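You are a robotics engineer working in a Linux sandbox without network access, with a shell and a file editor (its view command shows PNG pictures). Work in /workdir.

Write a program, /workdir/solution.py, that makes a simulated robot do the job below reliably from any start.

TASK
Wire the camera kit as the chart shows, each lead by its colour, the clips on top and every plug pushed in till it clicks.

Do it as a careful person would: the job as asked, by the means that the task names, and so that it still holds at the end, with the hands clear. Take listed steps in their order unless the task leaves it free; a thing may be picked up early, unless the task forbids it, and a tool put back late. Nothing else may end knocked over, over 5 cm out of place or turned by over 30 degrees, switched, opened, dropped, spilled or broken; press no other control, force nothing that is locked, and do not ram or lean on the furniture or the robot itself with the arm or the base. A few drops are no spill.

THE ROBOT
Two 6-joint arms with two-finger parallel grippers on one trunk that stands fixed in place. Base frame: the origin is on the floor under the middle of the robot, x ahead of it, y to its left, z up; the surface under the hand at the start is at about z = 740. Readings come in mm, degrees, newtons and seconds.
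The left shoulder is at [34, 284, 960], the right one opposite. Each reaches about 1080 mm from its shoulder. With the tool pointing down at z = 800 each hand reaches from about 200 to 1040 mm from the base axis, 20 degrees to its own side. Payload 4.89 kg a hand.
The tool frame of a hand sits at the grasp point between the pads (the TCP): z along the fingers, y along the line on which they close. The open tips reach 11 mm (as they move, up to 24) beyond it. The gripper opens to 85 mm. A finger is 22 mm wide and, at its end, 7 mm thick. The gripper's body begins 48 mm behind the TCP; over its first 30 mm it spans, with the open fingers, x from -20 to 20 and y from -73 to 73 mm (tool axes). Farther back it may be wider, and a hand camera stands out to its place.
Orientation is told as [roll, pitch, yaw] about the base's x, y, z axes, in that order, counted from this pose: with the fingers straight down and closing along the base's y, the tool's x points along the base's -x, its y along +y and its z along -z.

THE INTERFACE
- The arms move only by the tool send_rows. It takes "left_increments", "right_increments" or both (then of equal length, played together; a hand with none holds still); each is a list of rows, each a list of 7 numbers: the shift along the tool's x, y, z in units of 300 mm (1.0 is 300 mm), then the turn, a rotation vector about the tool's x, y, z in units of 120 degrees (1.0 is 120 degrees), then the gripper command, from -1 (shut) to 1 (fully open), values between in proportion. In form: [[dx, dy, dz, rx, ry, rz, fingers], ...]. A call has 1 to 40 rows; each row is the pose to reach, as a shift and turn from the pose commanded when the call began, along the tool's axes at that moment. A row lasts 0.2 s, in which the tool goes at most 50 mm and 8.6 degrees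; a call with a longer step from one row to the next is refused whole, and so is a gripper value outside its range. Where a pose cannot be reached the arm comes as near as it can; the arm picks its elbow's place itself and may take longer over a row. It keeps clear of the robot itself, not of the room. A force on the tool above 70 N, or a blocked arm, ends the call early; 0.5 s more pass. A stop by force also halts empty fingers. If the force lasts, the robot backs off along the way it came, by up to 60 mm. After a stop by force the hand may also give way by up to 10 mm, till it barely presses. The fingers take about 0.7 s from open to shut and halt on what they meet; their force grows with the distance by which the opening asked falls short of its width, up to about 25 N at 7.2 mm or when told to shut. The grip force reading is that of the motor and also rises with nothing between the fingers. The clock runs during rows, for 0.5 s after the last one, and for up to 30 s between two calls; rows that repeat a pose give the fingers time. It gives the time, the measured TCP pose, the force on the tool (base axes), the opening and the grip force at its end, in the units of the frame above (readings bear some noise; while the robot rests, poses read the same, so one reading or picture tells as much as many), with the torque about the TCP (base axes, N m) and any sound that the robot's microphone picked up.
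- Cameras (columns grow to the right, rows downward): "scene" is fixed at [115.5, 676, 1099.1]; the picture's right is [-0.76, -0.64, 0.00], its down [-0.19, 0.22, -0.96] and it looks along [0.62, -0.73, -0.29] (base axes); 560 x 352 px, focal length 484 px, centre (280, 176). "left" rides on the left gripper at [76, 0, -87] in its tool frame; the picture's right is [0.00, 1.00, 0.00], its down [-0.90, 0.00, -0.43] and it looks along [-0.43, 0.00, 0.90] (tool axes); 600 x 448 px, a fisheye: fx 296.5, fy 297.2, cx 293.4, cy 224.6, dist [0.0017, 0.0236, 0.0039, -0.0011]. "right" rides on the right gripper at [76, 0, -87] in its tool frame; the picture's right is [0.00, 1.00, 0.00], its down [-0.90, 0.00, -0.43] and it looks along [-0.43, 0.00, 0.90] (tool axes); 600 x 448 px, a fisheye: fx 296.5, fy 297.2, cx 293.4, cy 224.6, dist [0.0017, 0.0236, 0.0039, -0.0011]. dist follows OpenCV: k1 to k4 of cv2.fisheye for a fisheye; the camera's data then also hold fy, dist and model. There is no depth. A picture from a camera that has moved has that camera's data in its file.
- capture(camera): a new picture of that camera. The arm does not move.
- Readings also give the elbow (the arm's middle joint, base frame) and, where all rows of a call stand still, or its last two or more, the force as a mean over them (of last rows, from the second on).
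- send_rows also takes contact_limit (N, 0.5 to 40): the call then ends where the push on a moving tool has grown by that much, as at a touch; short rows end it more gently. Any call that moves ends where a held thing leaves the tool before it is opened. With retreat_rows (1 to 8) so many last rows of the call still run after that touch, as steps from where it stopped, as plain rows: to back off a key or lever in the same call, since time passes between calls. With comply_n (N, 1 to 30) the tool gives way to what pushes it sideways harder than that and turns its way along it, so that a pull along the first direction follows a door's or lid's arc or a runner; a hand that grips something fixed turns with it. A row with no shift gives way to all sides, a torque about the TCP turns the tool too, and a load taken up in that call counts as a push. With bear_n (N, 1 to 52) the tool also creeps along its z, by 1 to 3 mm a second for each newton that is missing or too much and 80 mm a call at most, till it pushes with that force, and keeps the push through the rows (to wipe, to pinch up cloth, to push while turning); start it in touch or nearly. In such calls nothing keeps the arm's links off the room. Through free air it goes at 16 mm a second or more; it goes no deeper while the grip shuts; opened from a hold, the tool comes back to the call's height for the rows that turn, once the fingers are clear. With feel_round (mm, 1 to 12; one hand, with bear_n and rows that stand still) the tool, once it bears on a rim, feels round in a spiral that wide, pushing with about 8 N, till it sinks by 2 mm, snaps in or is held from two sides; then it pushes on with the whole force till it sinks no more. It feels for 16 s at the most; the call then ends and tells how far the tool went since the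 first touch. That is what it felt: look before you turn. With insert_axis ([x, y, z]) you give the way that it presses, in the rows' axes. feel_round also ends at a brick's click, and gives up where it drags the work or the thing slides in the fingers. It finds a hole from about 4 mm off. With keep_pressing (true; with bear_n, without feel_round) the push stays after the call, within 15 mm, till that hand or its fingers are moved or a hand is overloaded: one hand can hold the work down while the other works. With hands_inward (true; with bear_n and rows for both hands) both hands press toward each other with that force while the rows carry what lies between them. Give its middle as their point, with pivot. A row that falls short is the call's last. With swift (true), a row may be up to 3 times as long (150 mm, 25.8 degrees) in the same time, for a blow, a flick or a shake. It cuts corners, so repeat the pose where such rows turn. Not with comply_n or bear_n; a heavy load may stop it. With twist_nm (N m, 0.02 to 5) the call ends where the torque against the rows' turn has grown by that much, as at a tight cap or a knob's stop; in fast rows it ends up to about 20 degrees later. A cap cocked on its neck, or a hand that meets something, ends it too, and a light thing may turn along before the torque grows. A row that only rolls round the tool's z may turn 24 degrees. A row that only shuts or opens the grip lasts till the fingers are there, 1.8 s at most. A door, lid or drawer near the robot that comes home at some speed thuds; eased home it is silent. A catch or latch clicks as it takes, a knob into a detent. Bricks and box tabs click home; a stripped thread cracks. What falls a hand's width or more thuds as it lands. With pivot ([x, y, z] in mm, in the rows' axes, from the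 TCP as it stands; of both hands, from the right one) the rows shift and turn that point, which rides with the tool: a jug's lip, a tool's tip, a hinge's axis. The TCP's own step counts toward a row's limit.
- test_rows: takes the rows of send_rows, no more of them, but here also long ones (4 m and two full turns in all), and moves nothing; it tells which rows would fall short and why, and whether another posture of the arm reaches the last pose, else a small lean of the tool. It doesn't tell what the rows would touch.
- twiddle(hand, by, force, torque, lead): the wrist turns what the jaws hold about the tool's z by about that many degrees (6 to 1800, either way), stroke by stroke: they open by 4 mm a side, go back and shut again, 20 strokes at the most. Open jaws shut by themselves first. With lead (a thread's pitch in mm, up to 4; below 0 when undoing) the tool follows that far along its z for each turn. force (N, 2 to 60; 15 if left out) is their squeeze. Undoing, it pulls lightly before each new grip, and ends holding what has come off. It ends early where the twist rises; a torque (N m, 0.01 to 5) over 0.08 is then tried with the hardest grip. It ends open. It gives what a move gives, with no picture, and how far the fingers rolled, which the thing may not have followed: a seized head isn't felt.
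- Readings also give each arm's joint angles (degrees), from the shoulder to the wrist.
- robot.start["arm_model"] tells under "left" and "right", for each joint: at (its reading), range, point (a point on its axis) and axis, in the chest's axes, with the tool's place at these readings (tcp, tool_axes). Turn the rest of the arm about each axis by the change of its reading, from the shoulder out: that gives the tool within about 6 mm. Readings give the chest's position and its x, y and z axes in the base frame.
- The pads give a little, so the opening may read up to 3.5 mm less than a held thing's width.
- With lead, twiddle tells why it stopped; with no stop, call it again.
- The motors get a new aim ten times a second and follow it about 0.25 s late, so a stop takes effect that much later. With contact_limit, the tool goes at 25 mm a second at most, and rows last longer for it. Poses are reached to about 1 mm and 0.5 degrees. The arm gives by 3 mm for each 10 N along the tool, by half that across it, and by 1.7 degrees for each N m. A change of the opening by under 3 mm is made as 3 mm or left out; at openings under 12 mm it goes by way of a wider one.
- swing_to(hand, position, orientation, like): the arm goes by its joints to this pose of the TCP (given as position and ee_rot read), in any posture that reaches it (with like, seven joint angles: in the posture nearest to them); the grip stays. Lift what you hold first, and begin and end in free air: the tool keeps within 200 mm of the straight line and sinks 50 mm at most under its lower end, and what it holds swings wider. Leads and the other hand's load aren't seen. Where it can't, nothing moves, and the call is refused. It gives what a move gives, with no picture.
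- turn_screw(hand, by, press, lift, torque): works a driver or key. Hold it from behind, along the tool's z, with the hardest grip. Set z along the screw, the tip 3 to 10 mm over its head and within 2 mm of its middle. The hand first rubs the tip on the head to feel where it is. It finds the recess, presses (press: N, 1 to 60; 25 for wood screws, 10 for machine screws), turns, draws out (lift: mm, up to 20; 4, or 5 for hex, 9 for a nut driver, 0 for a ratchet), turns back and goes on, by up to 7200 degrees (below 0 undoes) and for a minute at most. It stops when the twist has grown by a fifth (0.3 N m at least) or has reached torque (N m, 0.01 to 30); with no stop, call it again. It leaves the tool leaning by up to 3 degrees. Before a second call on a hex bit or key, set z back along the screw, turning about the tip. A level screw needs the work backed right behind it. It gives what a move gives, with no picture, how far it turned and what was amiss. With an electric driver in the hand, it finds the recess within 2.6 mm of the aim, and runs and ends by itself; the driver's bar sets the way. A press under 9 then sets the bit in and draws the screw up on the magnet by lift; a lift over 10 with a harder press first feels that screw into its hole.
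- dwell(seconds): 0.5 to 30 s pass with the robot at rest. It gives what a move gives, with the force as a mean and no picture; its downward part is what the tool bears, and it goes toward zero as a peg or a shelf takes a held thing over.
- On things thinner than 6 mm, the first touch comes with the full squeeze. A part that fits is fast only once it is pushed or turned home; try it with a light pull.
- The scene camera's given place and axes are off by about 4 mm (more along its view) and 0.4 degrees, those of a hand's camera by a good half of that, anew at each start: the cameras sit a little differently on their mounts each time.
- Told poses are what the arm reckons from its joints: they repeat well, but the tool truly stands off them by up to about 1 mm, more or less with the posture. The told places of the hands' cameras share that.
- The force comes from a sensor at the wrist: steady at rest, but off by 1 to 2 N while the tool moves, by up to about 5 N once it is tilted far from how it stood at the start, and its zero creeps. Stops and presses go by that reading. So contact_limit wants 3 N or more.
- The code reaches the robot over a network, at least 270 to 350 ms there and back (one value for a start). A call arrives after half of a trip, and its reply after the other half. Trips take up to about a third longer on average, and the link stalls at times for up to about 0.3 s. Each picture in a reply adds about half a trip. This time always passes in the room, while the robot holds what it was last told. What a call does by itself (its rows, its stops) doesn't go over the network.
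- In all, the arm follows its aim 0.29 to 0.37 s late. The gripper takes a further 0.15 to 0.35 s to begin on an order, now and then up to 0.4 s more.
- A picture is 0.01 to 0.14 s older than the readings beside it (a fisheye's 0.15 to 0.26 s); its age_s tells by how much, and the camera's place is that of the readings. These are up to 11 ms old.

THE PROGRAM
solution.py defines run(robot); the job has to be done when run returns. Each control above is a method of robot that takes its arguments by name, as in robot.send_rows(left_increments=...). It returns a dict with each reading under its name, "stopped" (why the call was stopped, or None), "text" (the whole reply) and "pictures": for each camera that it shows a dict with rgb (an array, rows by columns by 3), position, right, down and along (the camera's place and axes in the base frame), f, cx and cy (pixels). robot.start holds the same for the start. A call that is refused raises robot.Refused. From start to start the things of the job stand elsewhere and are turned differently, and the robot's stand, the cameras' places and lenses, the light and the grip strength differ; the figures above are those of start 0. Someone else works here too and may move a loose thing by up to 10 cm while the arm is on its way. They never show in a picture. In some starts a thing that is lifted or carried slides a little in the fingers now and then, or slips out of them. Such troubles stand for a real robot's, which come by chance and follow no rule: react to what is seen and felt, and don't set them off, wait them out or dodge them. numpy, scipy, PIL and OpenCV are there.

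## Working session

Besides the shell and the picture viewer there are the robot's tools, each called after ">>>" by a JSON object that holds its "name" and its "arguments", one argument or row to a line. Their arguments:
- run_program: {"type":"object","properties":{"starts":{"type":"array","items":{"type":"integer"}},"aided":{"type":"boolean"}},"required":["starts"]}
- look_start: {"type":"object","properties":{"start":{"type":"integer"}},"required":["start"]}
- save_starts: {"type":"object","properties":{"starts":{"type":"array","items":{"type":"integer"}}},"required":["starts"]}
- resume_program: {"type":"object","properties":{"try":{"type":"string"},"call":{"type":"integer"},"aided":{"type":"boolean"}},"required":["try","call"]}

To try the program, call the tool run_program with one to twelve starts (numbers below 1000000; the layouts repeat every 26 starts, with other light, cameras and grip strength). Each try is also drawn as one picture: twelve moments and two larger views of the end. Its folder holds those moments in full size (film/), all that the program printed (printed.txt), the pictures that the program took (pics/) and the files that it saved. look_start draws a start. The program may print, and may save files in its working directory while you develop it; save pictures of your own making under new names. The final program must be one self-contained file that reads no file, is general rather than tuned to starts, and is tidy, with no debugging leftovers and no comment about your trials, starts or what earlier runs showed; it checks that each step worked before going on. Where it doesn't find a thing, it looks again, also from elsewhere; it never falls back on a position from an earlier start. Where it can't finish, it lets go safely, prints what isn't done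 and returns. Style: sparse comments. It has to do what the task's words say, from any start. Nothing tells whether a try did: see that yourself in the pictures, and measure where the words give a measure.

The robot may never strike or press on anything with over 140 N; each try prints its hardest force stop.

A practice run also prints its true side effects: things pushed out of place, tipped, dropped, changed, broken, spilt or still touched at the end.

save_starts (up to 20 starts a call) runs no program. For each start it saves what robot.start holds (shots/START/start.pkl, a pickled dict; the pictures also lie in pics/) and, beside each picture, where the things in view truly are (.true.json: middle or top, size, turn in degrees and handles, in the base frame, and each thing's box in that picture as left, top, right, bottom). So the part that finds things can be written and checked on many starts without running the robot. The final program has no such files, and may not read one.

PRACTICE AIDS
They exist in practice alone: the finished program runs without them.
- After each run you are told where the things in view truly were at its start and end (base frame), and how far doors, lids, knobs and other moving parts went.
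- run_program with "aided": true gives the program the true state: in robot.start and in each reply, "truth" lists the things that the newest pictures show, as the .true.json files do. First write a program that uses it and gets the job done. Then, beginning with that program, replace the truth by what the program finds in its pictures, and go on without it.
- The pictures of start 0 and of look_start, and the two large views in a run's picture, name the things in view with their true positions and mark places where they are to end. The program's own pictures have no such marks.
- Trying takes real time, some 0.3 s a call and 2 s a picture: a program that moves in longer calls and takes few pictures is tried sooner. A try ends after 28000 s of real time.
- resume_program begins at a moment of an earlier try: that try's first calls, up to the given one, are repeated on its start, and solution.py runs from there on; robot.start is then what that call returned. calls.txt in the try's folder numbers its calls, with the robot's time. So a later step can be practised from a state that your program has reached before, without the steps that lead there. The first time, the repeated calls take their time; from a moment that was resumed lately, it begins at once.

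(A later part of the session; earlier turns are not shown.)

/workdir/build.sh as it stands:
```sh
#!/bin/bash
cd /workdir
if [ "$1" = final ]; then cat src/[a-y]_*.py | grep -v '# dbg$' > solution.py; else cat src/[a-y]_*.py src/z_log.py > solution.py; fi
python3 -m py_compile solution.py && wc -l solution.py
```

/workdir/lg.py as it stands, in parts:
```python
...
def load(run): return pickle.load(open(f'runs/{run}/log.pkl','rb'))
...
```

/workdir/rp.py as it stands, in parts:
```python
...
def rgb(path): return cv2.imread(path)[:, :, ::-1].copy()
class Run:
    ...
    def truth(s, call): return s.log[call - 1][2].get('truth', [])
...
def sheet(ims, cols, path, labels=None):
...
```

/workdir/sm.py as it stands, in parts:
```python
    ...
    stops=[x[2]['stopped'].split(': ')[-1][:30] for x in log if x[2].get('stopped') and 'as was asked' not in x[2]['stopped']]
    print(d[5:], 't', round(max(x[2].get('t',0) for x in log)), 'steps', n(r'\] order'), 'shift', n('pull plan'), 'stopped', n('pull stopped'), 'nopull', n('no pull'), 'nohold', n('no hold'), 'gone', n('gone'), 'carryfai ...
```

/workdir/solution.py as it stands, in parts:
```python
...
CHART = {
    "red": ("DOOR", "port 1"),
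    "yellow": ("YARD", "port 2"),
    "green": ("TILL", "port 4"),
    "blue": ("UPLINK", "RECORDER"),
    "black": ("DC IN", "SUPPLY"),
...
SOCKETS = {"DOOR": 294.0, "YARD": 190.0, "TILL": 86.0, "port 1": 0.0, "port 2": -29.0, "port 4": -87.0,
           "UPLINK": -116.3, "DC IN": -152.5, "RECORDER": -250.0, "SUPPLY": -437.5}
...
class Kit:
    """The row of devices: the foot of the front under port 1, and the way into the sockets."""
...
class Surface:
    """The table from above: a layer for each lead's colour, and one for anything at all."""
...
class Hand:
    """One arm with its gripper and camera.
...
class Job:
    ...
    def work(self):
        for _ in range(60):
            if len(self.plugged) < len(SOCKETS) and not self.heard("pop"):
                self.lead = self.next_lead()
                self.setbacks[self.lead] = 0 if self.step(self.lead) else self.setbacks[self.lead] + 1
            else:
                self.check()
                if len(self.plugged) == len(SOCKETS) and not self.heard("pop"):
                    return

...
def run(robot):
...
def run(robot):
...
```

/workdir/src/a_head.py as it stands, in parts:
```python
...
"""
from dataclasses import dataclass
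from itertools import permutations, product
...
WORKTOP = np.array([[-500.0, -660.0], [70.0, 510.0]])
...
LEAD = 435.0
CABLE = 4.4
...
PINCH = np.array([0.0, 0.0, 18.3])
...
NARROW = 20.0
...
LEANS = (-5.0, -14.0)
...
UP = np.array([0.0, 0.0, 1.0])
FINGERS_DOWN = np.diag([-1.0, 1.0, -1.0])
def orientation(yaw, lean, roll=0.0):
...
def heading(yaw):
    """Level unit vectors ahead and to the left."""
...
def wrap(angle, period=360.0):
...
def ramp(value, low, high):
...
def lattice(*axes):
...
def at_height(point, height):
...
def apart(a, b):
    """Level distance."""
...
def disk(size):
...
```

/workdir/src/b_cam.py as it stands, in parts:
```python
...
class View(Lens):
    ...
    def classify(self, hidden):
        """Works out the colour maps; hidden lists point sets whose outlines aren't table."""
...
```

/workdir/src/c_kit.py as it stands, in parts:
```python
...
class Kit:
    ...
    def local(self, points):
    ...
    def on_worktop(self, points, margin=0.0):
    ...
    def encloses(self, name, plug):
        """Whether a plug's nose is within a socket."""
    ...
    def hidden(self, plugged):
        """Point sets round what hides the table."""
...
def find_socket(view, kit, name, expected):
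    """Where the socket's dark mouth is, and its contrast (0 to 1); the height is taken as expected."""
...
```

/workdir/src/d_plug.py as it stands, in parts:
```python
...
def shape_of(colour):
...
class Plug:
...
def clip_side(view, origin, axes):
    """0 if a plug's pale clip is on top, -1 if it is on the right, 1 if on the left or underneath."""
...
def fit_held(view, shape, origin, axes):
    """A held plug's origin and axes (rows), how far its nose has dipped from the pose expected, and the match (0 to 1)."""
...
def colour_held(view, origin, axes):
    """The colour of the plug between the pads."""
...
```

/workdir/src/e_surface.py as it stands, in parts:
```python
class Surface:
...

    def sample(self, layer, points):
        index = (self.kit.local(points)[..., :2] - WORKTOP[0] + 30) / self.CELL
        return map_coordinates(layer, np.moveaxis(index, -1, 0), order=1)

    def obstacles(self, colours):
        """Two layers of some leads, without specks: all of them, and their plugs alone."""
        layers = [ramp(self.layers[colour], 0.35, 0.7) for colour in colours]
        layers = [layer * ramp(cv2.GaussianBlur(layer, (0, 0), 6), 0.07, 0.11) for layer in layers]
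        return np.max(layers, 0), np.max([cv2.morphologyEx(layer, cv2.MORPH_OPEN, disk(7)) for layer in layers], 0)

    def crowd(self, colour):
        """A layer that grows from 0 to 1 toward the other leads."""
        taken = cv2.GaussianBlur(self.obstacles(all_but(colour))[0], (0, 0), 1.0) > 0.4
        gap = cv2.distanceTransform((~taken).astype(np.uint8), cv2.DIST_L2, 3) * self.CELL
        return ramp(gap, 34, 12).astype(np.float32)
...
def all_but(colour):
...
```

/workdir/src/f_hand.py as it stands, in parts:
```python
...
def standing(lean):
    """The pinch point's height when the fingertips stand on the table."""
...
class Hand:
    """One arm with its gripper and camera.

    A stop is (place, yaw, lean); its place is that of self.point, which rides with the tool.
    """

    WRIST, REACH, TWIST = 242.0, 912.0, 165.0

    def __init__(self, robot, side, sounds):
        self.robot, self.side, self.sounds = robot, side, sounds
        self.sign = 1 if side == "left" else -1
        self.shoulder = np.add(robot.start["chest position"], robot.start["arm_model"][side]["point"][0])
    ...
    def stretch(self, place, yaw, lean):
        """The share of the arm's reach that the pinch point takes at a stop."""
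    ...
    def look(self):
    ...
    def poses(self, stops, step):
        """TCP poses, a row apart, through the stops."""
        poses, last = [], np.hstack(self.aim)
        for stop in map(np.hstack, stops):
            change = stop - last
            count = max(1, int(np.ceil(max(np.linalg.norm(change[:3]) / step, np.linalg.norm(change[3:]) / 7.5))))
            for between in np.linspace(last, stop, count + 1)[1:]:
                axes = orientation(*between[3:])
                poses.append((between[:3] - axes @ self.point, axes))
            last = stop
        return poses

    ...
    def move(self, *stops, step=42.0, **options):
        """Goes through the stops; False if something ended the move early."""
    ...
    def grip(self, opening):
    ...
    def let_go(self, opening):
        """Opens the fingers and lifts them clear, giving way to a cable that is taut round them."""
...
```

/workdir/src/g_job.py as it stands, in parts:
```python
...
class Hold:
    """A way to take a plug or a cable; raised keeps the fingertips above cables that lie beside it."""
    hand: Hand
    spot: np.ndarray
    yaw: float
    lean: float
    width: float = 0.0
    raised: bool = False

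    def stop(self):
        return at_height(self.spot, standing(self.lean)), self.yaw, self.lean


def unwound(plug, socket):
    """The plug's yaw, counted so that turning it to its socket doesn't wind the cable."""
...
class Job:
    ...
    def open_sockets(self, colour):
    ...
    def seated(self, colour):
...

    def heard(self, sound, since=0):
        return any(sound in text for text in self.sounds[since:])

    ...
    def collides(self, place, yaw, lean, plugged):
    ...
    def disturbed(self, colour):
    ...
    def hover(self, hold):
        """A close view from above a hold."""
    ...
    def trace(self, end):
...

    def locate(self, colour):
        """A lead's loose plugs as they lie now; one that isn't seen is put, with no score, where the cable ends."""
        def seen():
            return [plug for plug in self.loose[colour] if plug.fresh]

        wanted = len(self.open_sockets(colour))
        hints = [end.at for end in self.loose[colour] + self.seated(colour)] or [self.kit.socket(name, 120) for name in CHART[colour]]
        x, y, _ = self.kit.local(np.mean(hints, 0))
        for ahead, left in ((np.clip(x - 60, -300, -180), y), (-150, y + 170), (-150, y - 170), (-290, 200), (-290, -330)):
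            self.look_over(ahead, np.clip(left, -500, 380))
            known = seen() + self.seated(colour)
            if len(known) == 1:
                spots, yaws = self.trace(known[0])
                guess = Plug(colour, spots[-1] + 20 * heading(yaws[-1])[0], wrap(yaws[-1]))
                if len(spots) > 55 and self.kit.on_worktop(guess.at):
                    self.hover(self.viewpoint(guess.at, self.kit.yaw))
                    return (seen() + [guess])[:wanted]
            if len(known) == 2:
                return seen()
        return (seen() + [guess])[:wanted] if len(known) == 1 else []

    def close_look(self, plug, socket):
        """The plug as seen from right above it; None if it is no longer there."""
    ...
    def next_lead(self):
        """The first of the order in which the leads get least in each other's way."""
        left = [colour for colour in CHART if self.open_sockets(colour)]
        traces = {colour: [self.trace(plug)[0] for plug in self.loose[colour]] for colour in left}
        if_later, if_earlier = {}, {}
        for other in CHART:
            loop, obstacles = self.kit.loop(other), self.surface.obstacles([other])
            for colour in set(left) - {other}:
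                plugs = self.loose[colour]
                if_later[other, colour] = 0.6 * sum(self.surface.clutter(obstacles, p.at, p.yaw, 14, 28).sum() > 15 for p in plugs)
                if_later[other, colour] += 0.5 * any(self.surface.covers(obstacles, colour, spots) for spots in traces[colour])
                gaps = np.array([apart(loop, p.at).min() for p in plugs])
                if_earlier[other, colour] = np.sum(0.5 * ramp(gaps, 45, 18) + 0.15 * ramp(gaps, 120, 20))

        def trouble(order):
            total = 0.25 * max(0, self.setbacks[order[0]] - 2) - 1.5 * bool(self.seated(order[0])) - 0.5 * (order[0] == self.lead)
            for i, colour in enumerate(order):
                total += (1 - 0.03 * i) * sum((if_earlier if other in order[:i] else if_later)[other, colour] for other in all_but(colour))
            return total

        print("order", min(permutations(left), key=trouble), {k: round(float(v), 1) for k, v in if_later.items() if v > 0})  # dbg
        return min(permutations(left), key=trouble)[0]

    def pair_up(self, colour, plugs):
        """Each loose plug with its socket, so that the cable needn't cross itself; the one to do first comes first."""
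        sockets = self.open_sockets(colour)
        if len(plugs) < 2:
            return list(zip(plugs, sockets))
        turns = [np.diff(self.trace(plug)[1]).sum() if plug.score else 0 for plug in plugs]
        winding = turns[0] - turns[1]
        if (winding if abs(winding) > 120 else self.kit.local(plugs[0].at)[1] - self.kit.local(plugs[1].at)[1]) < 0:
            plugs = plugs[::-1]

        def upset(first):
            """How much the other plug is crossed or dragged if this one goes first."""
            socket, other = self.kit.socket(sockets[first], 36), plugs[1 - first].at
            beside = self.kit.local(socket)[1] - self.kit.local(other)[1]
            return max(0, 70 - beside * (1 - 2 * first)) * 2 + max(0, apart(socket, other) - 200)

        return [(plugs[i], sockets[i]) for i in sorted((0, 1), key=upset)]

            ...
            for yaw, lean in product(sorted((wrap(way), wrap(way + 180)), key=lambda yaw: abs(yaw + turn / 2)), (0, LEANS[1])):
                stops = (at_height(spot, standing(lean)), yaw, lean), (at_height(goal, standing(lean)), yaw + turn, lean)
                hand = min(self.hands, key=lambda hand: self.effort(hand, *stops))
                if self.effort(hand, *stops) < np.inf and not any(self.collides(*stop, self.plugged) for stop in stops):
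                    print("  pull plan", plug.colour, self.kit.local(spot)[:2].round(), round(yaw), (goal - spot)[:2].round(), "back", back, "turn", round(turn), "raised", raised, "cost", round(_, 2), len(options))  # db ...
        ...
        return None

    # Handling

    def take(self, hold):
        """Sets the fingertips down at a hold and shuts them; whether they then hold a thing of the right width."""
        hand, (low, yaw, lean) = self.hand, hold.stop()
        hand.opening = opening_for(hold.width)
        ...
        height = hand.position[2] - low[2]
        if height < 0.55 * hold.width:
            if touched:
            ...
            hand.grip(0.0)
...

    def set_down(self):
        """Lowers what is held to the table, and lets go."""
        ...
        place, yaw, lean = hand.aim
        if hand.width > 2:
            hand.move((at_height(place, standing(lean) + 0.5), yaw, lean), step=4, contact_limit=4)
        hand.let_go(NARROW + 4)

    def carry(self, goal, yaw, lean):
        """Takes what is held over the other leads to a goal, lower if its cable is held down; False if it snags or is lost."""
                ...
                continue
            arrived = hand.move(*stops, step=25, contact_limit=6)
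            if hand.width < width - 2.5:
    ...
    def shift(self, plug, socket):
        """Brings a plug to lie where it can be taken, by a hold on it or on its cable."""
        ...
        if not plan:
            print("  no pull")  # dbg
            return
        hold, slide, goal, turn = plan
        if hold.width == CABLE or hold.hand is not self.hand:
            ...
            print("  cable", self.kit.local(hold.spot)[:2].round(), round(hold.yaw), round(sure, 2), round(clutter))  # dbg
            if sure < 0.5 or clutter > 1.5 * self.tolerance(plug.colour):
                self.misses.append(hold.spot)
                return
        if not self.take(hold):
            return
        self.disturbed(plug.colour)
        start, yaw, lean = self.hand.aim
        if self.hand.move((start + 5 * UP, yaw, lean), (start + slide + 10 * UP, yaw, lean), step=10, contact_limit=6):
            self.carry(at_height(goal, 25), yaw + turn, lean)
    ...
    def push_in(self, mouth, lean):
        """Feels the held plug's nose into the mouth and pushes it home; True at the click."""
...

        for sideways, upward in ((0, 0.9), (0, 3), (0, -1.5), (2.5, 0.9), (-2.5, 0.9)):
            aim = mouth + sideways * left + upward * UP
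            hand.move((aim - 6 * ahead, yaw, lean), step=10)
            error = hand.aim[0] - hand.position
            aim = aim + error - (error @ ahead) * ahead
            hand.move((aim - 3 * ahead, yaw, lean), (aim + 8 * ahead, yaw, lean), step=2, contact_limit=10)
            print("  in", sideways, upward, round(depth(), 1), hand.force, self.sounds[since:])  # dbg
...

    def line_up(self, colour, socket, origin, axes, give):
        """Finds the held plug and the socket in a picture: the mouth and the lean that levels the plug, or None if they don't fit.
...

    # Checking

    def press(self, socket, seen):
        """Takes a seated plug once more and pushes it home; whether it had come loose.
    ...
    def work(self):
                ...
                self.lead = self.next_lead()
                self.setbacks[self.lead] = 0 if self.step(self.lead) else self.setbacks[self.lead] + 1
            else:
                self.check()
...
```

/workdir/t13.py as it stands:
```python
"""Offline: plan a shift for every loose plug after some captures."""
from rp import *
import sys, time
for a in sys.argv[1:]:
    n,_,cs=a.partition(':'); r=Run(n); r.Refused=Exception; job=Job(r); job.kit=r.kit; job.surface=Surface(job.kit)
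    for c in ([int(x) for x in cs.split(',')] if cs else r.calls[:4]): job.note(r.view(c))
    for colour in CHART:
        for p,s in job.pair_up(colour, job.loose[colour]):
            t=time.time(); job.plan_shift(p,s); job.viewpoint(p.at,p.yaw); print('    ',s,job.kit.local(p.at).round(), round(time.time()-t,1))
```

```bash
cd /workdir && cp -r src old/src_v4_mid && python3 - <<'EOF'
import re
def sub(path, old, new, count=1):
    s = open(path).read()
    assert s.count(old) >= 1, (path, old)
    assert count != 1 or s.count(old) == 1, (path, old, s.count(old))
    open(path, 'w').write(s.replace(old, new))
E, F, G = 'src/e_surface.py', 'src/f_hand.py', 'src/g_job.py'

# surface
sub(E, '''    def sample(self, layer, points):
        index = (self.kit.local(points)[..., :2] - WORKTOP[0] + 30) / self.CELL
        return map_coordinates(layer, np.moveaxis(index, -1, 0), order=1)

    def obstacles(self, colours):
        """Two layers of some leads, without specks: all of them, and their plugs alone."""
        layers = [ramp(self.layers[colour], 0.35, 0.7) for colour in colours]
        layers = [layer * ramp(cv2.GaussianBlur(layer, (0, 0), 6), 0.07, 0.11) for layer in layers]
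        return np.max(layers, 0), np.max([cv2.morphologyEx(layer, cv2.MORPH_OPEN, disk(7)) for layer in layers], 0)

    def crowd(self, colour):
        """A layer that grows from 0 to 1 toward the other leads."""
        taken = cv2.GaussianBlur(self.obstacles(all_but(colour))[0], (0, 0), 1.0) > 0.4
''', '''    def index(self, points):
        return (self.kit.local(points)[..., :2] - WORKTOP[0] + 30) / self.CELL

    def sample(self, layer, points):
        return map_coordinates(layer, np.moveaxis(self.index(points), -1, 0), order=1)

    def obstacles(self, colours, traces=()):
        """Two layers without specks: some leads with some traced cables, and those leads' plugs alone."""
        layers = [ramp(self.layers[colour], 0.35, 0.7) for colour in colours]
        layers = [layer * ramp(cv2.GaussianBlur(layer, (0, 0), 6), 0.07, 0.11) for layer in layers]
        leads = np.max(layers, 0)
        for spots in traces:
            cv2.polylines(leads, [self.index(spots)[:, ::-1].round().astype(np.int32)], False, 1.0, 2)
        return leads, np.max([cv2.morphologyEx(layer, cv2.MORPH_OPEN, disk(7)) for layer in layers], 0)

    def crowd(self, obstacles):
        """A layer that grows from 0 to 1 toward the obstacles."""
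        taken = cv2.GaussianBlur(obstacles[0], (0, 0), 1.0) > 0.4
''')

# hand
sub(F, "A stop is (place, yaw, lean); its place", "A stop is (place, yaw, lean) and perhaps a roll; its place")
sub(F, '''        poses, last = [], np.hstack(self.aim)
        for stop in map(np.hstack, stops):
            change = stop - last
''', '''        roll = Rotation.from_matrix(self.axes @ FINGERS_DOWN).as_euler("xyz", degrees=True)[0]
        poses, last = [], np.hstack([*self.aim, roll])
        for stop in (np.hstack([*stop, 0.0])[:6] for stop in stops):
            change = stop - last
''')

# job
sub(G, '''    raised: bool = False

''', '''    raised: bool = False
    clutter: float = 0.0

''')
sub(G, '''    def heard(self, sound, since=0):''', '''    def other_ends(self, plug):
        return [end for end in self.loose[plug.colour] + self.seated(plug.colour) if apart(end.at, plug.at) > 25]

    def heard(self, sound, since=0):''')
sub(G, '''    def locate(self, colour):''', '''    def in_the_way(self, plug):
        """The other leads, and the far part of the plug's own."""
        return self.surface.obstacles(all_but(plug.colour), [self.trace(end)[0][:55] for end in self.other_ends(plug)])

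    def locate(self, colour):''')
sub(G, '''                if_earlier[other, colour] = np.sum(0.5 * ramp(gaps, 45, 18) + 0.15 * ramp(gaps, 120, 20))
''', '''                hemmed_in = np.array([self.kit.local(p.at)[0] > -90 for p in plugs])
                if_earlier[other, colour] = np.sum(0.5 * ramp(gaps, 45, 18) * (1 + hemmed_in) + 0.15 * ramp(gaps, 120, 20))
''')
s = open(G).read()
a, b = s.index('    def pair_up('), s.index('    # Handling')
s = s[:a] + '''    def next_end(self, colour, plugs):
        """The plug to do first and its socket, paired so that the cable needn't cross itself."""
        sockets = self.open_sockets(colour)
        if len(plugs) < 2:
            return plugs[0], sockets[0]
        turns = [np.diff(self.trace(plug)[1]).sum() if plug.score else 0 for plug in plugs]
        winding = turns[0] - turns[1]
        if (winding if abs(winding) > 120 else self.kit.local(plugs[0].at)[1] - self.kit.local(plugs[1].at)[1]) < 0:
            plugs = plugs[::-1]

        def trouble(first):
            """How hard a plug is to take, and how much the other one is crossed or dragged if it goes first."""
            socket, other = self.kit.socket(sockets[first], 36), plugs[1 - first].at
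            beside = (self.kit.local(socket)[1] - self.kit.local(other)[1]) * (1 - 2 * first)
            hold = self.hold_on(plugs[first], sockets[first])
            upset = 0.03 * max(0, 70 - beside) + 0.007 * max(0, apart(socket, other) - 250)
            print("   ", sockets[first], self.kit.local(plugs[first].at)[:2].round(), round(plugs[first].yaw), round(plugs[first].score, 2), hold and bool(hold.raised), "upset", round(upset, 2))  # dbg
            return (0.5 * hold.raised if hold else 1.5) + upset + self.chance.uniform(0, 0.3 * self.setbacks[colour])

        first = min((0, 1), key=trouble)
        return plugs[first], sockets[first]

    def tolerance(self, colour):
        """The clutter put up with at a hold; it grows while a lead makes no headway."""
        return 12 + 10 * max(0, self.setbacks[colour] - 3)

    def hold_on(self, plug, socket):
        """The best hold to take a plug to its socket with; None if it can't be taken as it lies."""
        if not plug.score or any(apart(plug.at, missed) < 8 for missed in self.misses):
            return None
        shape, yaw = shape_of(plug.colour), unwound(plug, socket)
        obstacles = self.in_the_way(plug)
        options = [(np.inf, None)]
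        for back in (0, 3, 6):
            spot, width = plug.at - back * heading(yaw)[0], 2 * shape.half_width
            barred, cables = self.surface.clutter(obstacles, spot, yaw, width, shape.tip + back, plug.range < 300)
            for hand, lean in product(self.hands, LEANS):
                hold = Hold(hand, spot, yaw, lean, width, cables > 10)
                if barred < self.tolerance(plug.colour) and not self.collides(*hold.stop(), self.plugged):
                    effort = self.effort(hand, hold.stop(), (self.kit.socket(socket, 12 + back), self.kit.yaw, lean))
                    options.append((barred / 10 + min(cables, 20) / 15 + back / 8 - lean / 8 + effort, hold))
        return min(options, key=lambda option: option[0])[1]

    def place_costs(self, plug, socket, yaw):
        """Places round a plug, and how badly it would lie at each with that yaw."""
        places = plug.at + lattice(*[np.arange(-240, 241, 6)] * 2, [0]).reshape(-1, 3)
        places = places[self.kit.on_worktop(places, 25) & (self.kit.local(places)[:, 0] < -58)]
        crowd = self.surface.crowd(self.in_the_way(plug))
        cost = sum(1.5 * self.surface.sample(crowd, places + ahead * heading(yaw)[0]) for ahead in (-10, 15))
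        cost += apart(places, self.kit.socket(socket, 60)) / 150 + 2 * ramp(apart(places, plug.at), 30, 15)
        return places, cost + sum(2 * ramp(apart(places, end.at), 90, 35) for end in self.other_ends(plug))

    def spots_along(self, plug):
        """Where a lead may be taken to move a plug: the way back from it, and a hold that heads toward it."""
        colour = plug.colour
        near, far = self.in_the_way(plug), self.surface.obstacles(all_but(colour))
        found = [(back, plug.at - back * heading(plug.yaw)[0], plug.yaw, 2 * shape_of(colour).half_width)
                 for back in (0, 7, 14, -8, -15, -22) if plug.score]
        for end in [plug] + self.other_ends(plug):
            spots, yaws = self.trace(end)
            for i in range(3, len(spots) - 2, 2):
                back, yaw = (20 + 5 * i, yaws[i] + 180) if end is plug else (LEAD - 20 - 5 * i, yaws[i])
                on_cable = self.surface.sample(self.surface.layers[colour], spots[i - 2:i + 3]).mean() > 0.45
                if on_cable and (0 if end is plug else 80) < back < 260:
                    found.append((back, spots[i], yaw, CABLE))
        for back, spot, yaw, width in found:
            on_plug = width > CABLE
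            barred, cables = self.surface.clutter(near if back < 80 else far, spot, yaw, width, own=on_plug and plug.range < 300)
            clutter = 2 * barred if on_plug else barred + cables
            if clutter < 55 + self.tolerance(colour):
                yield back, Hold(self.hand, spot, yaw, 0.0, width, on_plug and cables > 10, clutter)

    def plan_shift(self, plug, socket):
        """The best way to bring a plug to a free place: a hold, a slide out from under things, and the hand's goal and turn."""
        upright = np.clip(self.kit.yaw - unwound(plug, socket), -100, 100)
        costs = {turn: self.place_costs(plug, socket, plug.yaw + turn) for turn in (upright, upright / 2, 0.0)}
        options = []
        for (back, hold), turn in product(self.spots_along(plug), costs):
            places, cost = costs[turn]
            moves, lengths = places - plug.at, apart(places, plug.at)
            goals = places + Rotation.from_euler("z", turn, degrees=True).apply(hold.spot - plug.at)
            if back <= 55:
                # The plug follows the hand, but a cable that is pushed back springs out again.
                cost = cost + lengths / (250 if hold.width > CABLE else 120) + 1.2 * ramp(-moves @ heading(plug.yaw)[0], 0, 120)
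                cost += abs(upright - turn) / 60
            elif turn == 0:
                cost = cost + 1 + lengths / 120 + 20 * (moves @ (hold.spot - plug.at) < 0.8 * lengths * apart(hold.spot, plug.at))
            else:
                continue
            cost += abs(back) / 80 + 0.4 * hold.raised + max(0, hold.clutter - 12) / 15
            cost += sum(1.5 * (apart(hold.spot, missed) < 12) for missed in self.misses)
            cost += sum(20 * (apart(goals, end.at) > LEAD - back - 80) for end in self.seated(plug.colour))
            cost += self.chance.uniform(0, 0.2 * self.setbacks[plug.colour])
            options += [(cost[i], back, hold, goals[i], turn) for i in np.argsort(cost)[:60:12] if cost[i] < 20]
        for _, back, hold, goal, turn in sorted(options, key=lambda option: option[0]):
            yaws = sorted((wrap(hold.yaw), wrap(hold.yaw + 180)), key=lambda yaw: abs(yaw + turn / 2))
            for yaw, lean in product(yaws, (0, LEANS[1])):
                stops = (at_height(hold.spot, standing(lean)), yaw, lean), (at_height(goal, standing(lean)), yaw + turn, lean)
                hand = min(self.hands, key=lambda hand: self.effort(hand, *stops))
                if self.effort(hand, *stops) < np.inf and not any(self.collides(*stop, self.plugged) for stop in stops):
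                    print("  pull plan", plug.colour, self.kit.local(hold.spot)[:2].round(), round(yaw), (goal - hold.spot)[:2].round(), "back", back, "turn", round(turn), "raised", hold.raised, "clutter", round(hold.clutter), "cost", round(_, 2), len(options))  # dbg
                    return replace(hold, hand=hand, yaw=yaw, lean=lean), -np.clip(2 * back, 0, 45) * heading(hold.yaw)[0], goal, turn
        return None

''' + s[b:]
open(G, 'w').write(s)
sub('src/a_head.py', 'import dataclass', 'import dataclass, replace')
sub(G, '''    def take(self, hold):
        """Sets the fingertips down at a hold and shuts them; whether they then hold a thing of the right width."""
''', '''    def take(self, hold, highest):
        """Sets the fingertips down at a hold and shuts them if they get low enough; whether they hold a thing of the right width."""
''')
sub(G, "if height < 0.55 * hold.width:", "if height < highest:")
sub(G, "arrived = hand.move(*stops, step=25, contact_limit=6)", "arrived = hand.move(*stops, step=25, contact_limit=np.clip(self.setbacks[self.lead], 6.0, 10.0))")
sub(G, '''            print("  no pull")  # dbg
''', '''            print("  no pull")  # dbg
            self.setbacks[plug.colour] += 2
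''')
sub(G, "if sure < 0.5 or clutter > 1.5 * self.tolerance(plug.colour):", "if sure < 0.5 or clutter > hold.clutter + 1.5 * self.tolerance(plug.colour):")
sub(G, "        if not self.take(hold):\n", "        if not self.take(hold, 14):\n")
sub(G, "(start + slide + 10 * UP, yaw, lean), step=10, contact_limit=6):", "(start + slide + 10 * UP, yaw, lean), step=10, contact_limit=5):")
sub(G, '''        for sideways, upward in ((0, 0.9), (0, 3), (0, -1.5), (2.5, 0.9), (-2.5, 0.9)):
            aim = mouth + sideways * left + upward * UP
            hand.move((aim - 6 * ahead, yaw, lean), step=10)
            error = hand.aim[0] - hand.position
            aim = aim + error - (error @ ahead) * ahead
''', '''        for attempt, (sideways, upward) in enumerate(((0, 1.1), (0, 3.4), (0, -1.3), (0, 5.6), (0, -3.6), (2.5, 1.1), (-2.5, 1.1))):
            aim = target = mouth + sideways * left + upward * UP
            for before in (10, 5) if attempt else (6,):
                hand.move((aim - before * ahead, yaw, lean), step=10)
                error = hand.aim[0] - hand.position
                aim = target + error - (error @ ahead) * ahead
''')
s = open(G).read()
a, b = s.index('    def line_up('), s.index('    # Checking')
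s = s[:a] + '''    def line_up(self, colour, socket, origin, axes):
        """Finds the held plug and the socket in a picture: the mouth and the lean that levels the plug, or None if they don't fit.

        origin and axes tell how the plug is expected to sit in the tool frame.
        """
        hand, kit, shape = self.hand, self.kit, shape_of(colour)
        ahead, left = heading(kit.yaw)
        mouth, lean = kit.socket(socket), hand.aim[2]
        for _ in range(3):
            view = hand.look()
            view.classify(kit.hidden(self.plugged))
            seen, seen_axes, dip, match = fit_held(view, shape, view.tcp + view.tool @ origin, axes @ view.tool.T)
            nose = seen + shape.tip * seen_axes[0]
            mouth, contrast = find_socket(view, kit, socket, mouth)
            print("  nose moved", (view.tool.T @ (nose - view.tcp) - hand.point).round(1), "dip", round(dip, 1), "match", round(match, 2), "socket", (mouth - kit.socket(socket)).round(1), round(contrast, 2), colour_held(view, seen, seen_axes), shape.keyed and clip_side(view, seen, seen_axes), hand.width)  # dbg
            if match < 0.5 or contrast < 0.4 or colour_held(view, seen, seen_axes) != colour:
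                return None
            if shape.keyed and (hand.width < 2 * shape.half_width - 0.5 or clip_side(view, seen, seen_axes)):
                return None
            # A finger may hide the edge of a mouth that lies to one side.
            if abs((mouth - nose) @ left) < 1.2 + 2 * (contrast > 0.93):
                break
            hand.move((mouth - 20 * ahead, kit.yaw, lean))
        hand.point = view.tool.T @ (nose - view.tcp)
        level = lean - dip * ramp(abs(dip), 0.5, 2)
        home = mouth + (shape.tip - shape.front) * ahead + orientation(kit.yaw, level) @ (PINCH - hand.point), kit.yaw, level
        return (mouth, level) if -9 < dip < 16 and hand.stretch(*home) < 1.01 and not self.collides(*home, []) else None

    def lay_aside(self, colour, socket, roll):
        """Takes the held plug from its socket to a free place; with a roll it is let go there turned about its length."""
        hand = self.hand
        hand.point = PINCH
        place, yaw, lean = hand.aim
        places, cost = self.place_costs(Plug(colour, place, yaw), socket, yaw)
        goal = places[np.argmin(cost + 20 * (self.kit.local(places)[:, 0] > (-130 if roll else -75)))]
        if self.carry(at_height(goal, 25), yaw, lean) and roll:
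            hand.move((at_height(goal, 22), yaw, lean, roll), contact_limit=6)
            hand.grip(NARROW + 8)
            hand.move((hand.aim[0] - 30 * hand.axes[:, 2], yaw, lean, roll))

    def connect(self, plug, socket, hold):
        """Takes a plug and plugs it in; one that doesn't go in is laid down again."""
        colour, shape, hand = plug.colour, shape_of(plug.colour), hold.hand
        if hand is not self.hand:
            self.hover(hold)
        taken = self.take(hold, 0.55 * hold.width)
        self.disturbed(colour)
        if not taken:
            return False
        self.loose[colour] = [other for other in self.loose[colour] if apart(other.at, plug.at) > 10]
        tcp, tool = hand.measured
        origin, axes = tool.T @ (at_height(plug.at, shape.half_height) - tcp) * [1, 0, 1], orientation(0, hold.lean)
        hand.point = origin + shape.tip * axes[0]
        if self.carry(self.kit.socket(socket, 20), self.kit.yaw, hold.lean):
            aim = self.line_up(colour, socket, origin, axes)
            if aim and self.push_in(*aim):
                self.plugged.add(socket)
                hand.let_go(NARROW)
                return True
            self.lay_aside(colour, socket, 0 if aim else 50 * plug.clip_side)
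        else:  # dbg
            print("  carry failed", hand.force, hand.width, hand.reply["stopped"])  # dbg
        self.set_down()
        self.loose[colour].append(Plug(colour, at_height(hand.aim[0], shape.half_height), hand.aim[1]))
        return False

    def step(self, colour):
        """Plugs in one end of a lead, or else brings a plug to lie better; whether a plug went in."""
        plugs = self.locate(colour)
        print(colour, self.setbacks[colour], [(self.kit.local(p.at)[:2].round().tolist(), round(p.yaw), round(float(p.score), 2)) for p in plugs])  # dbg
        if not plugs:
            return False
        glimpsed, socket = self.next_end(colour, plugs)
        plug = self.close_look(glimpsed, socket) if glimpsed.score else glimpsed
        if plug is None:
            print("  gone")  # dbg
            if self.setbacks[colour] % 2:
                self.shift(Plug(colour, glimpsed.at, glimpsed.yaw), socket)
            return False
        for name in self.open_sockets(colour):
            if self.kit.encloses(name, plug):
                print("  is in", name)  # dbg
                self.plugged.add(name)
                self.loose[colour].remove(plug)
                self.press(name, seen=True)
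                return name in self.plugged
        hold = self.hold_on(plug, socket)
        print("  close", socket, self.kit.local(plug.at)[:2].round(1), round(plug.yaw), round(plug.score, 2), "clip", plug.clip_side, self.surface.clutter(self.in_the_way(plug), plug.at, plug.yaw, 14, 28, True).round(), hold and (hold.hand.side, round(apart(hold.spot, plug.at)), bool(hold.raised), hold.lean))  # dbg
        if hold:
            return self.connect(plug, socket, hold)
        self.shift(plug, socket)
        return False

''' + s[b:]
open(G, 'w').write(s)
sub(G, '''        if hand.width > 2:
            hand.move((at_height(place, standing(lean) + 0.5), yaw, lean), step=4, contact_limit=4)
''', '''        if hand.opening == 0 and hand.width > 2:
            hand.move((at_height(place, standing(lean) + 0.5), yaw, lean), step=4, contact_limit=4)
''')
sub(G, '''                self.setbacks[self.lead] = 0 if self.step(self.lead) else self.setbacks[self.lead] + 1
''', '''                done = self.step(self.lead)
                self.setbacks[self.lead] = 0 if done else self.setbacks[self.lead] + 1
''')
EOF
sed -i 's/for p,s in job.pair_up(colour, job.loose\[colour\]):/for p,s in ([job.next_end(colour, job.loose[colour])] if job.loose[colour] else []):/; s/job.surface=Surface(job.kit)/job.surface=Surface(job.kit); job.hand=job.hands[0]/' t13.py
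sed -i "s/in 0 0.9/in 0 1.1/g" sm.py
./build.sh && python3 t13.py 017_start28 017_start34 2>&1 | cut -c1-200
```

```text
1445 solution.py
    DOOR [-115.  142.] -26 0.88 False upset 0.33
    port 1 [-171.   29.] -25 0.85 False upset 0.0
  pull plan red [-171.   29.] -25 [108. -24.] back 0 turn 25 raised False clutter 0 cost 0.48 305
     port 1 [-171.   29.    6.] 0.3
    YARD [-76. 325.] -4 0.84 False upset 2.29
    port 2 [-81. 196.] -4 0.84 False upset 0.75
  pull plan yellow [-81. 196.] -4 [  24. -198.] back 0 turn 4 raised False clutter 0 cost 0.98 265
     port 2 [-81. 196.   6.] 0.3
    TILL [-48.  83.] -18 0.88 False upset 0.0
    port 4 [-89. -36.] -17 0.86 False upset 0.0
  pull plan green [-48.  83.] -18 [-12. -30.] back 0 turn 19 raised False clutter 0 cost 0.37 295
     TILL [-48.  83.   6.] 0.3
    UPLINK [-239. -102.] 34 0.81 False upset 0.0
    RECORDER [-166. -207.] 35 0.86 False upset 0.01
  pull plan blue [-239. -102.] 34 [180. -12.] back 0 turn -34 raised False clutter 0 cost 0.73 320
     UPLINK [-239. -102.    6.] 0.3
    DC IN [-193. -271.] 0 0.83 False upset 0.32
    SUPPLY [-199. -399.] -7 0.92 False upset 0.0
  pull plan black [-199. -399.] -7 [138. -36.] back 0 turn 7 raised False clutter 0 cost 0.58 315
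     SUPPLY [-199. -399.    6.] 0.3
    DOOR [-36.  62.] -11 0.89 False upset 0.74
    port 1 [-63. -61.] -8 0.87 False upset 0.24
  pull plan red [-63. -61.] -8 [ 0. 36.] back 0 turn 8 raised False clutter 0 cost 0.36 275
     port 1 [-63. -61.   6.] 0.3
    YARD [-218.  195.] 29 0.83 False upset 0.0
    port 2 [-183.   66.] 29 0.82 True upset 0.27
  pull plan yellow [-218.  195.] 29 [156.  -6.] back 0 turn -30 raised False clutter 0 cost 0.64 320
     YARD [-218.  195.    6.] 0.3
    TILL [-173.   -4.] -9 0.86 False upset 0.0
    port 4 [-135. -117.] 2 0.88 False upset 0.0
  pull plan green [-173.   -4.] -9 [102. 114.] back 0 turn 8 raised False clutter 0 cost 0.79 235
     TILL [-173.   -4.    6.] 0.3
    UPLINK [ -85. -182.] 24 0.88 False upset 0.0
    RECORDER [ -33. -300.] 23 0.87 False upset 0.06
  pull plan blue [ -85. -182.] 24 [24. 66.] back 0 turn -24 raised False clutter 0 cost 0.29 320
     UPLINK [ -85. -182.    6.] 0.3
    DC IN [-119. -281.] 5 0.86 False upset 0.11
    SUPPLY [-106. -409.] 4 0.81 False upset 0.0
  pull plan black [-106. -409.] 4 [ 42. -30.] back 0 turn -4 raised False clutter 0 cost 0.23 320
     SUPPLY [-106. -409.    6.] 0.3
```

```bash
cd /workdir && cat > mkresume.py <<'EOF'
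"""Builds a solution.py that goes on from a call of an earlier (aided) try."""
from rp import *
import sys, subprocess
name, call = sys.argv[1], int(sys.argv[2])
steps = int(sys.argv[3]) if len(sys.argv) > 3 else 60
r = Run(name); kit = r.kit
cal = {s: (h.shoulder.tolist(), h.told_offset.tolist(), h.camera_at.tolist()) for s, h in r.hands.items()}
plugged = set()
for c in r.calls:
    if c > call + 3: break
    for th in r.truth(c):
        if 'plug' in th['name']:
            x, y, z = kit.local(np.array(th['centre'], float))
            for n in CHART[th['name'].split()[0]]:
                if abs(y - SOCKETS[n]) < 5 and x > -17 and abs(z - 26) < 2: plugged.add(n)
if len(sys.argv) > 4: plugged -= set(sys.argv[4].split(','))
print(plugged)
subprocess.run(['./build.sh'])
src = open('solution.py').read()
src = src.replace("for _ in range(60):", f"for _ in range({steps}):").replace("> 900:", "> 1900:")
src += f'''

def _init(self, robot, side, sounds):
    self.robot, self.side, self.sounds = robot, side, sounds
    self.sign = 1 if side == "left" else -1
    self.reply = robot.start
    self.tcp, self.axes = self.measured
    self.point, self.opening = PINCH, NARROW
    self.shoulder, self.told_offset, self.camera_at = map(np.array, {cal!r}[side])
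Hand.__init__ = _init
def _survey(self):
    self.kit = Kit(np.array({kit.origin.tolist()!r}), {float(kit.yaw)!r})
    self.surface = Surface(self.kit)
    self.plugged = {plugged!r}
    self.hand = min(self.hands, key=lambda h: abs(h.tcp[1]))
    return True
Job.survey = _survey
'''
open('solution.py', 'w').write(src)
EOF
python3 mkresume.py 017_start28 333 6; head -5 runs/017_start28/calls.txt; sed -n 320,336p runs/017_start28/calls.txt | cut -c1-200
```

```text
1445 solution.py
{'YARD', 'port 4', 'port 1', 'DOOR', 'DC IN', 'SUPPLY', 'RECORDER', 'UPLINK', 'TILL'}
1 2.7 s send_rows
2 3.0 s capture
3 3.5 s capture
4 5.7 s send_rows
5 6.0 s capture
320 709.5 s send_rows
321 710.9 s send_rows
322 712.3 s send_rows
323 713.9 s send_rows
324 716.1 s send_rows
325 716.4 s capture
326 719.3 s send_rows
327 719.6 s capture
328 723.3 s send_rows
329 723.6 s capture
330 727.0 s send_rows
331 727.4 s capture
332 730.3 s send_rows
333 732.7 s send_rows
334 733.0 s capture
335 736.3 s send_rows
336 739.2 s send_rows
```

>>> {"name": "resume_program", "arguments": {
  "try": "017_start28",
  "call": 333,
  "aided": true
}}

```text
start 28: the program ran to its end; ended at 978 s after 116 calls; force stops 0; side effects: none; picture: runs/018_start28/film.png
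truly, at the start (base frame, mm): red lead middle [528.0, 233.0, 744.0]; red plug middle [671.0, 234.0, 746.0], turned -116.0 degrees; red plug middle [615.0, 119.0, 747.0], turned -116.0 degrees; yellow lead middle [582.0, 363.0, 743.0]; yellow plug middle [714.0, 419.0, 746.0], turned -94.0 degrees; yellow plug middle [705.0, 291.0, 746.0], turned -94.0 degrees; green lead middle [595.0, 157.0, 743.0]; green plug middle [737.0, 176.0, 746.0], turned -109.0 degrees; green plug middle [696.0, 55.0, 746.0], turned -109.0 degrees; blue lead middle [479.0, -130.0, 743.0]; blue plug middle [547.0, -4.0, 746.0], turned -55.0 degrees; blue plug middle [620.0, -109.0, 746.0], turned -56.0 degrees; black lead middle [462.0, -235.0, 744.0]; black plug middle [591.0, -177.0, 747.0], turned -90.0 degrees; black plug middle [586.0, -306.0, 746.0], turned -96.0 degrees
truly, at the end (base frame, mm): red lead middle [660.0, 242.0, 751.0]; red plug middle [768.0, 390.0, 766.0], turned -90.0 degrees; red plug middle [768.0, 96.0, 766.0], turned -92.0 degrees; yellow lead middle [654.0, 184.0, 774.0]; yellow plug middle [767.0, 284.0, 766.0], turned -86.0 degrees; yellow plug middle [673.0, 42.0, 749.0], turned 64.0 degrees; green lead middle [644.0, 102.0, 750.0]; green plug middle [769.0, 180.0, 766.0], turned -90.0 degrees; green plug middle [769.0, 8.0, 766.0], turned -90.0 degrees; blue lead middle [641.0, -85.0, 751.0]; blue plug middle [769.0, -23.0, 766.0], turned -90.0 degrees; blue plug middle [769.0, -155.0, 766.0], turned -90.0 degrees; black lead middle [657.0, -201.0, 751.0]; black plug middle [767.0, -58.0, 766.0], turned -90.0 degrees; black plug middle [767.0, -342.0, 766.0], turned -90.0 degrees
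not done: no plug in port 2
real 617 in calls 601 pictures 17 41
```

```bash
cd /workdir; cat runs/018_start28/say.txt | cut -c1-220; ls runs/018_start28 runs/018_start28/pics | head -60
```

```text
[0] order ('yellow',) {}
[3] yellow 0 [([-56.0, -31.0], -27, 0.86)]
[5]   close port 2 [-54.5 -29.1] -28 0.84 clip -1 [0. 0.] ('left', 0, False, -5.0)
[9]   take -1.0 12.9
[11]   nose moved [-5.  -0.4 -3.2] dip -7.4 match 0.58 socket [-3.1 -0.5  0. ] 0.97 yellow 0 13.3
[18] order ('yellow',) {}
[20] yellow 1 [([-137.0, -47.0], -40, 0.79)]
[22]   close port 2 [-135.9  -48.2] -45 0.83 clip 1 [ 0. 44.] ('left', 0, True, -5.0)
[25]   take 4.9 14.0
[27]   nose moved [-1.2 -0.2 -1.9] dip -4.1 match 0.52 socket [-3.1 -0.5  0. ] 0.83 yellow 0 13.7
[29]   in 0 1.1 2.3 [-1.3 -0.1 -0.9] []
[32]   in 0 3.4 1.9 [-0.9  0.6 -0.2] []
[35]   in 0 -1.3 2.7 [-1.7 -0.3  0. ] []
[38]   in 0 5.6 1.9 [-2.   0.3 -0.3] []
[41]   in 0 -3.6 2.6 [-1.   0.1  0.5] []
[44]   in 2.5 1.1 2.0 [0.  0.3 0.1] []
[47]   in -2.5 1.1 2.0 [-1.2  0.4 -0.2] []
[53] order ('yellow',) {}
[55] yellow 2 [([-78.0, -45.0], -15, 0.84)]
[57]   close port 2 [-75.9 -45.1] -18 0.86 clip 1 [0. 0.] ('left', 0, False, -5.0)
[61]   take -0.8 12.9
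[63]   nose moved [-2.  -0.2  1.5] dip 6.8 match 0.57 socket [-3.  -0.3  0. ] 0.99 yellow 1 12.9
[70] order ('yellow',) {('green', 'yellow'): 0.6}
[72] yellow 3 [([-112.0, -42.0], -29, 0.83)]
[74]   close port 2 [-110.3  -42.9] -32 0.84 clip 1 [0. 0.] ('left', 0, False, -5.0)
[78]   take -0.9 13.3
[80]   nose moved [-4.1 -0.3 -4.4] dip -9.5 match 0.6 socket [-2.9 -0.5  0. ] 0.93 yellow 0 13.3
[87] order ('yellow',) {('green', 'yellow'): 0.6}
[89] yellow 4 [([-103.0, -40.0], -24, 0.8)]
[91]   close port 2 [-101.   -41.2] -26 0.84 clip 1 [0. 0.] ('left', 0, False, -5.0)
[95]   take -1.1 13.3
[97]   nose moved [-6.7  0.9 -2. ] dip -5.1 match 0.55 socket [-2.8 -0.3  0. ] 0.75 yellow 1 12.9
[104] order ('yellow',) {('green', 'yellow'): 0.6}
[106] yellow 5 [([-114.0, -48.0], -23, 0.73)]
[108]   close port 2 [-111.7  -50.7] -26 0.82 clip 1 [0. 4.] ('left', 0, False, -5.0)
[112]   take -1.0 17.2
[112]   no hold -1.0 17.2
[116] not done: no plug in port 2
[116] real 617 in calls 601 pictures 17 41
runs/018_start28:
calls.txt
film
film.png
log.pkl
pics
printed.txt
say.txt
solution.py

runs/018_start28/pics:
382_left.json
382_left.png
384_left.json
384_left.png
391_left.json
391_left.png
400_left.json
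400_left.png
402_left.json
402_left.png
408_left.json
408_left.png
437_left.json
437_left.png
439_left.json
439_left.png
445_left.json
445_left.png
455_left.json
455_left.png
457_left.json
457_left.png
463_left.json
463_left.png
472_left.json
472_left.png
474_left.json
474_left.png
481_left.json
481_left.png
490_left.json
490_left.png
492_left.json
492_left.png
```

View /workdir/runs/018_start28/film.png

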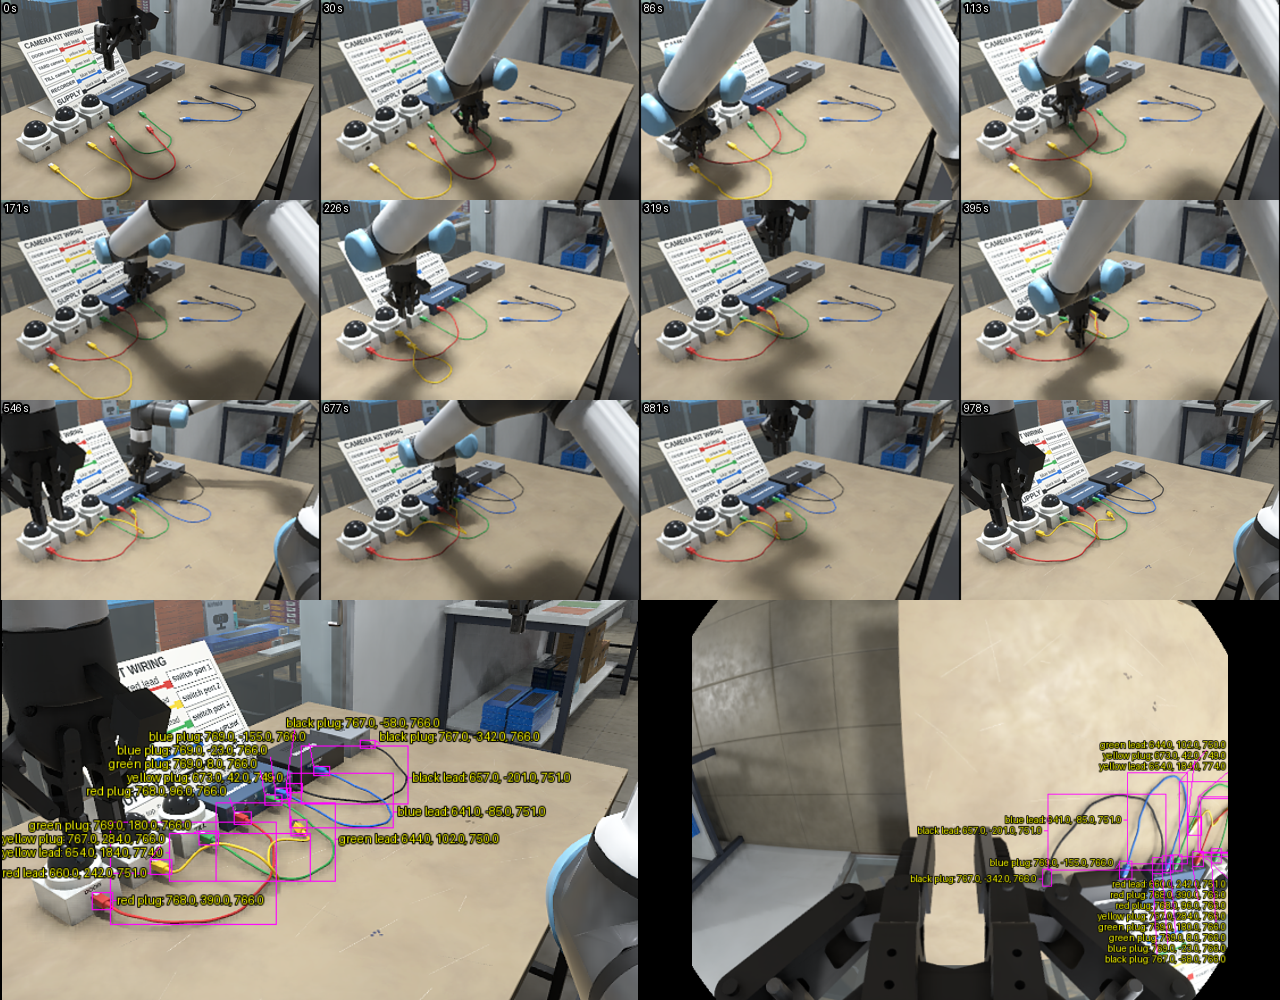

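```bash
cd /workdir && python3 - <<'EOF'
import cv2, numpy as np, glob
from rp import sheet, rgb
fs=sorted(glob.glob('runs/018_start28/pics/*.png'))
import pickle
st,log=pickle.load(open('runs/018_start28/log.pkl','rb'))
calls=[i+1 for i,x in enumerate(log) if x[0]=='capture']
print(len(fs),calls)
m=dict(zip(calls,fs[-len(calls):]))
ims=[];lab=[]
for c in (5,22,57,74,91,108):
    im=rgb(m[c])[::-1,::-1][190:430,190:430]; ims.append(cv2.resize(im,None,fx=1.75,fy=1.75,interpolation=cv2.INTER_CUBIC)); lab.append(c)
sheet(ims,3,'v/s.png',lab)
for c in calls:
    print(c,[(t['centre'],t.get('yaw'),t.get('tilt')) for t in log[c-1][2].get('truth',[]) if t['name']=='yellow plug'])
EOF
python3 lg.py 018_start28 12 17 | cut -c1-260
```

```text
17 [3, 5, 11, 20, 22, 27, 55, 57, 63, 72, 74, 80, 89, 91, 97, 106, 108]
3 [([767.0, 284.0, 766.0], -86.0, 90), ([729.0, 63.0, 750.0], -154.0, 82)]
5 [([767.0, 284.0, 766.0], -86.0, 90), ([729.0, 63.0, 750.0], -154.0, 82)]
11 [([767.0, 284.0, 766.0], -86.0, 90), ([736.0, 67.0, 769.0], -179.0, 82)]
20 [([767.0, 284.0, 766.0], -86.0, 90), ([649.0, 44.0, 749.0], 53.0, 89)]
22 [([767.0, 284.0, 766.0], -86.0, 90), ([649.0, 44.0, 749.0], 53.0, 89)]
27 [([767.0, 284.0, 766.0], -86.0, 90), ([737.0, 67.0, 767.0], 92.0, 90)]
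55 [([767.0, 284.0, 766.0], -86.0, 90), ([709.0, 49.0, 750.0], 107.0, 81)]
57 [([767.0, 284.0, 766.0], -86.0, 90), ([709.0, 49.0, 750.0], 107.0, 81)]
63 [([767.0, 284.0, 766.0], -86.0, 90), ([737.0, 67.0, 770.0], 178.0, 78)]
72 [([767.0, 284.0, 766.0], -86.0, 90), ([675.0, 50.0, 749.0], 69.0, 88)]
74 [([767.0, 284.0, 766.0], -86.0, 90), ([675.0, 50.0, 749.0], 69.0, 88)]
80 [([767.0, 284.0, 766.0], -86.0, 90), ([737.0, 67.0, 768.0], 178.0, 85)]
89 [([767.0, 284.0, 766.0], -86.0, 90), ([684.0, 52.0, 749.0], 68.0, 90)]
91 [([767.0, 284.0, 766.0], -86.0, 90), ([684.0, 52.0, 749.0], 68.0, 90)]
97 [([767.0, 284.0, 766.0], -86.0, 90), ([736.0, 67.0, 773.0], 151.0, 88)]
106 [([767.0, 284.0, 766.0], -86.0, 90), ([674.0, 43.0, 749.0], 68.0, 90)]
108 [([767.0, 284.0, 766.0], -86.0, 90), ([674.0, 43.0, 749.0], 68.0, 90)]
12 send_rows left 8 {'contact_limit': np.float64(6.0)} t 762.9 [646.0, 66.7, 783.0] [0.0, -5.0, 0.0] F [0.0, 0.1, 0.1] T [-0.03, 0.02, 0.01] w 13.3 None | None
13 send_rows left 7 {'contact_limit': 6} t 765.3 [646.5, 80.6, 773.8] [-49.8, -5.1, 0.1] F [0.4, -0.4, -1.3] T [-0.11, 0.02, -0.06] w 13.3 None | None
14 send_rows left 1 {} t 766.9 [646.5, 80.5, 773.9] [-49.9, -5.0, 0.2] F [0.5, -0.1, -1.4] T [-0.14, 0.03, -0.08] w 28.1 None | None
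15 send_rows left 1 {} t 768.1 [644.5, 103.7, 793.1] [-50.0, -5.1, 0.2] F [0.8, -0.2, -1.6] T [-0.14, 0.06, -0.1] w 28.1 None | None
16 send_rows left 1 {} t 769.9 [644.6, 103.7, 793.1] [-49.9, -5.1, 0.2] F [0.9, -0.3, -1.6] T [-0.14, 0.06, -0.11] w 24.2 None | None
17 send_rows left 7 {} t 772.2 [644.5, 89.6, 834.8] [-0.2, -5.1, 0.2] F [0.1, 0.4, -0.9] T [-0.05, 0.02, -0.01] w 24.2 None | None
```

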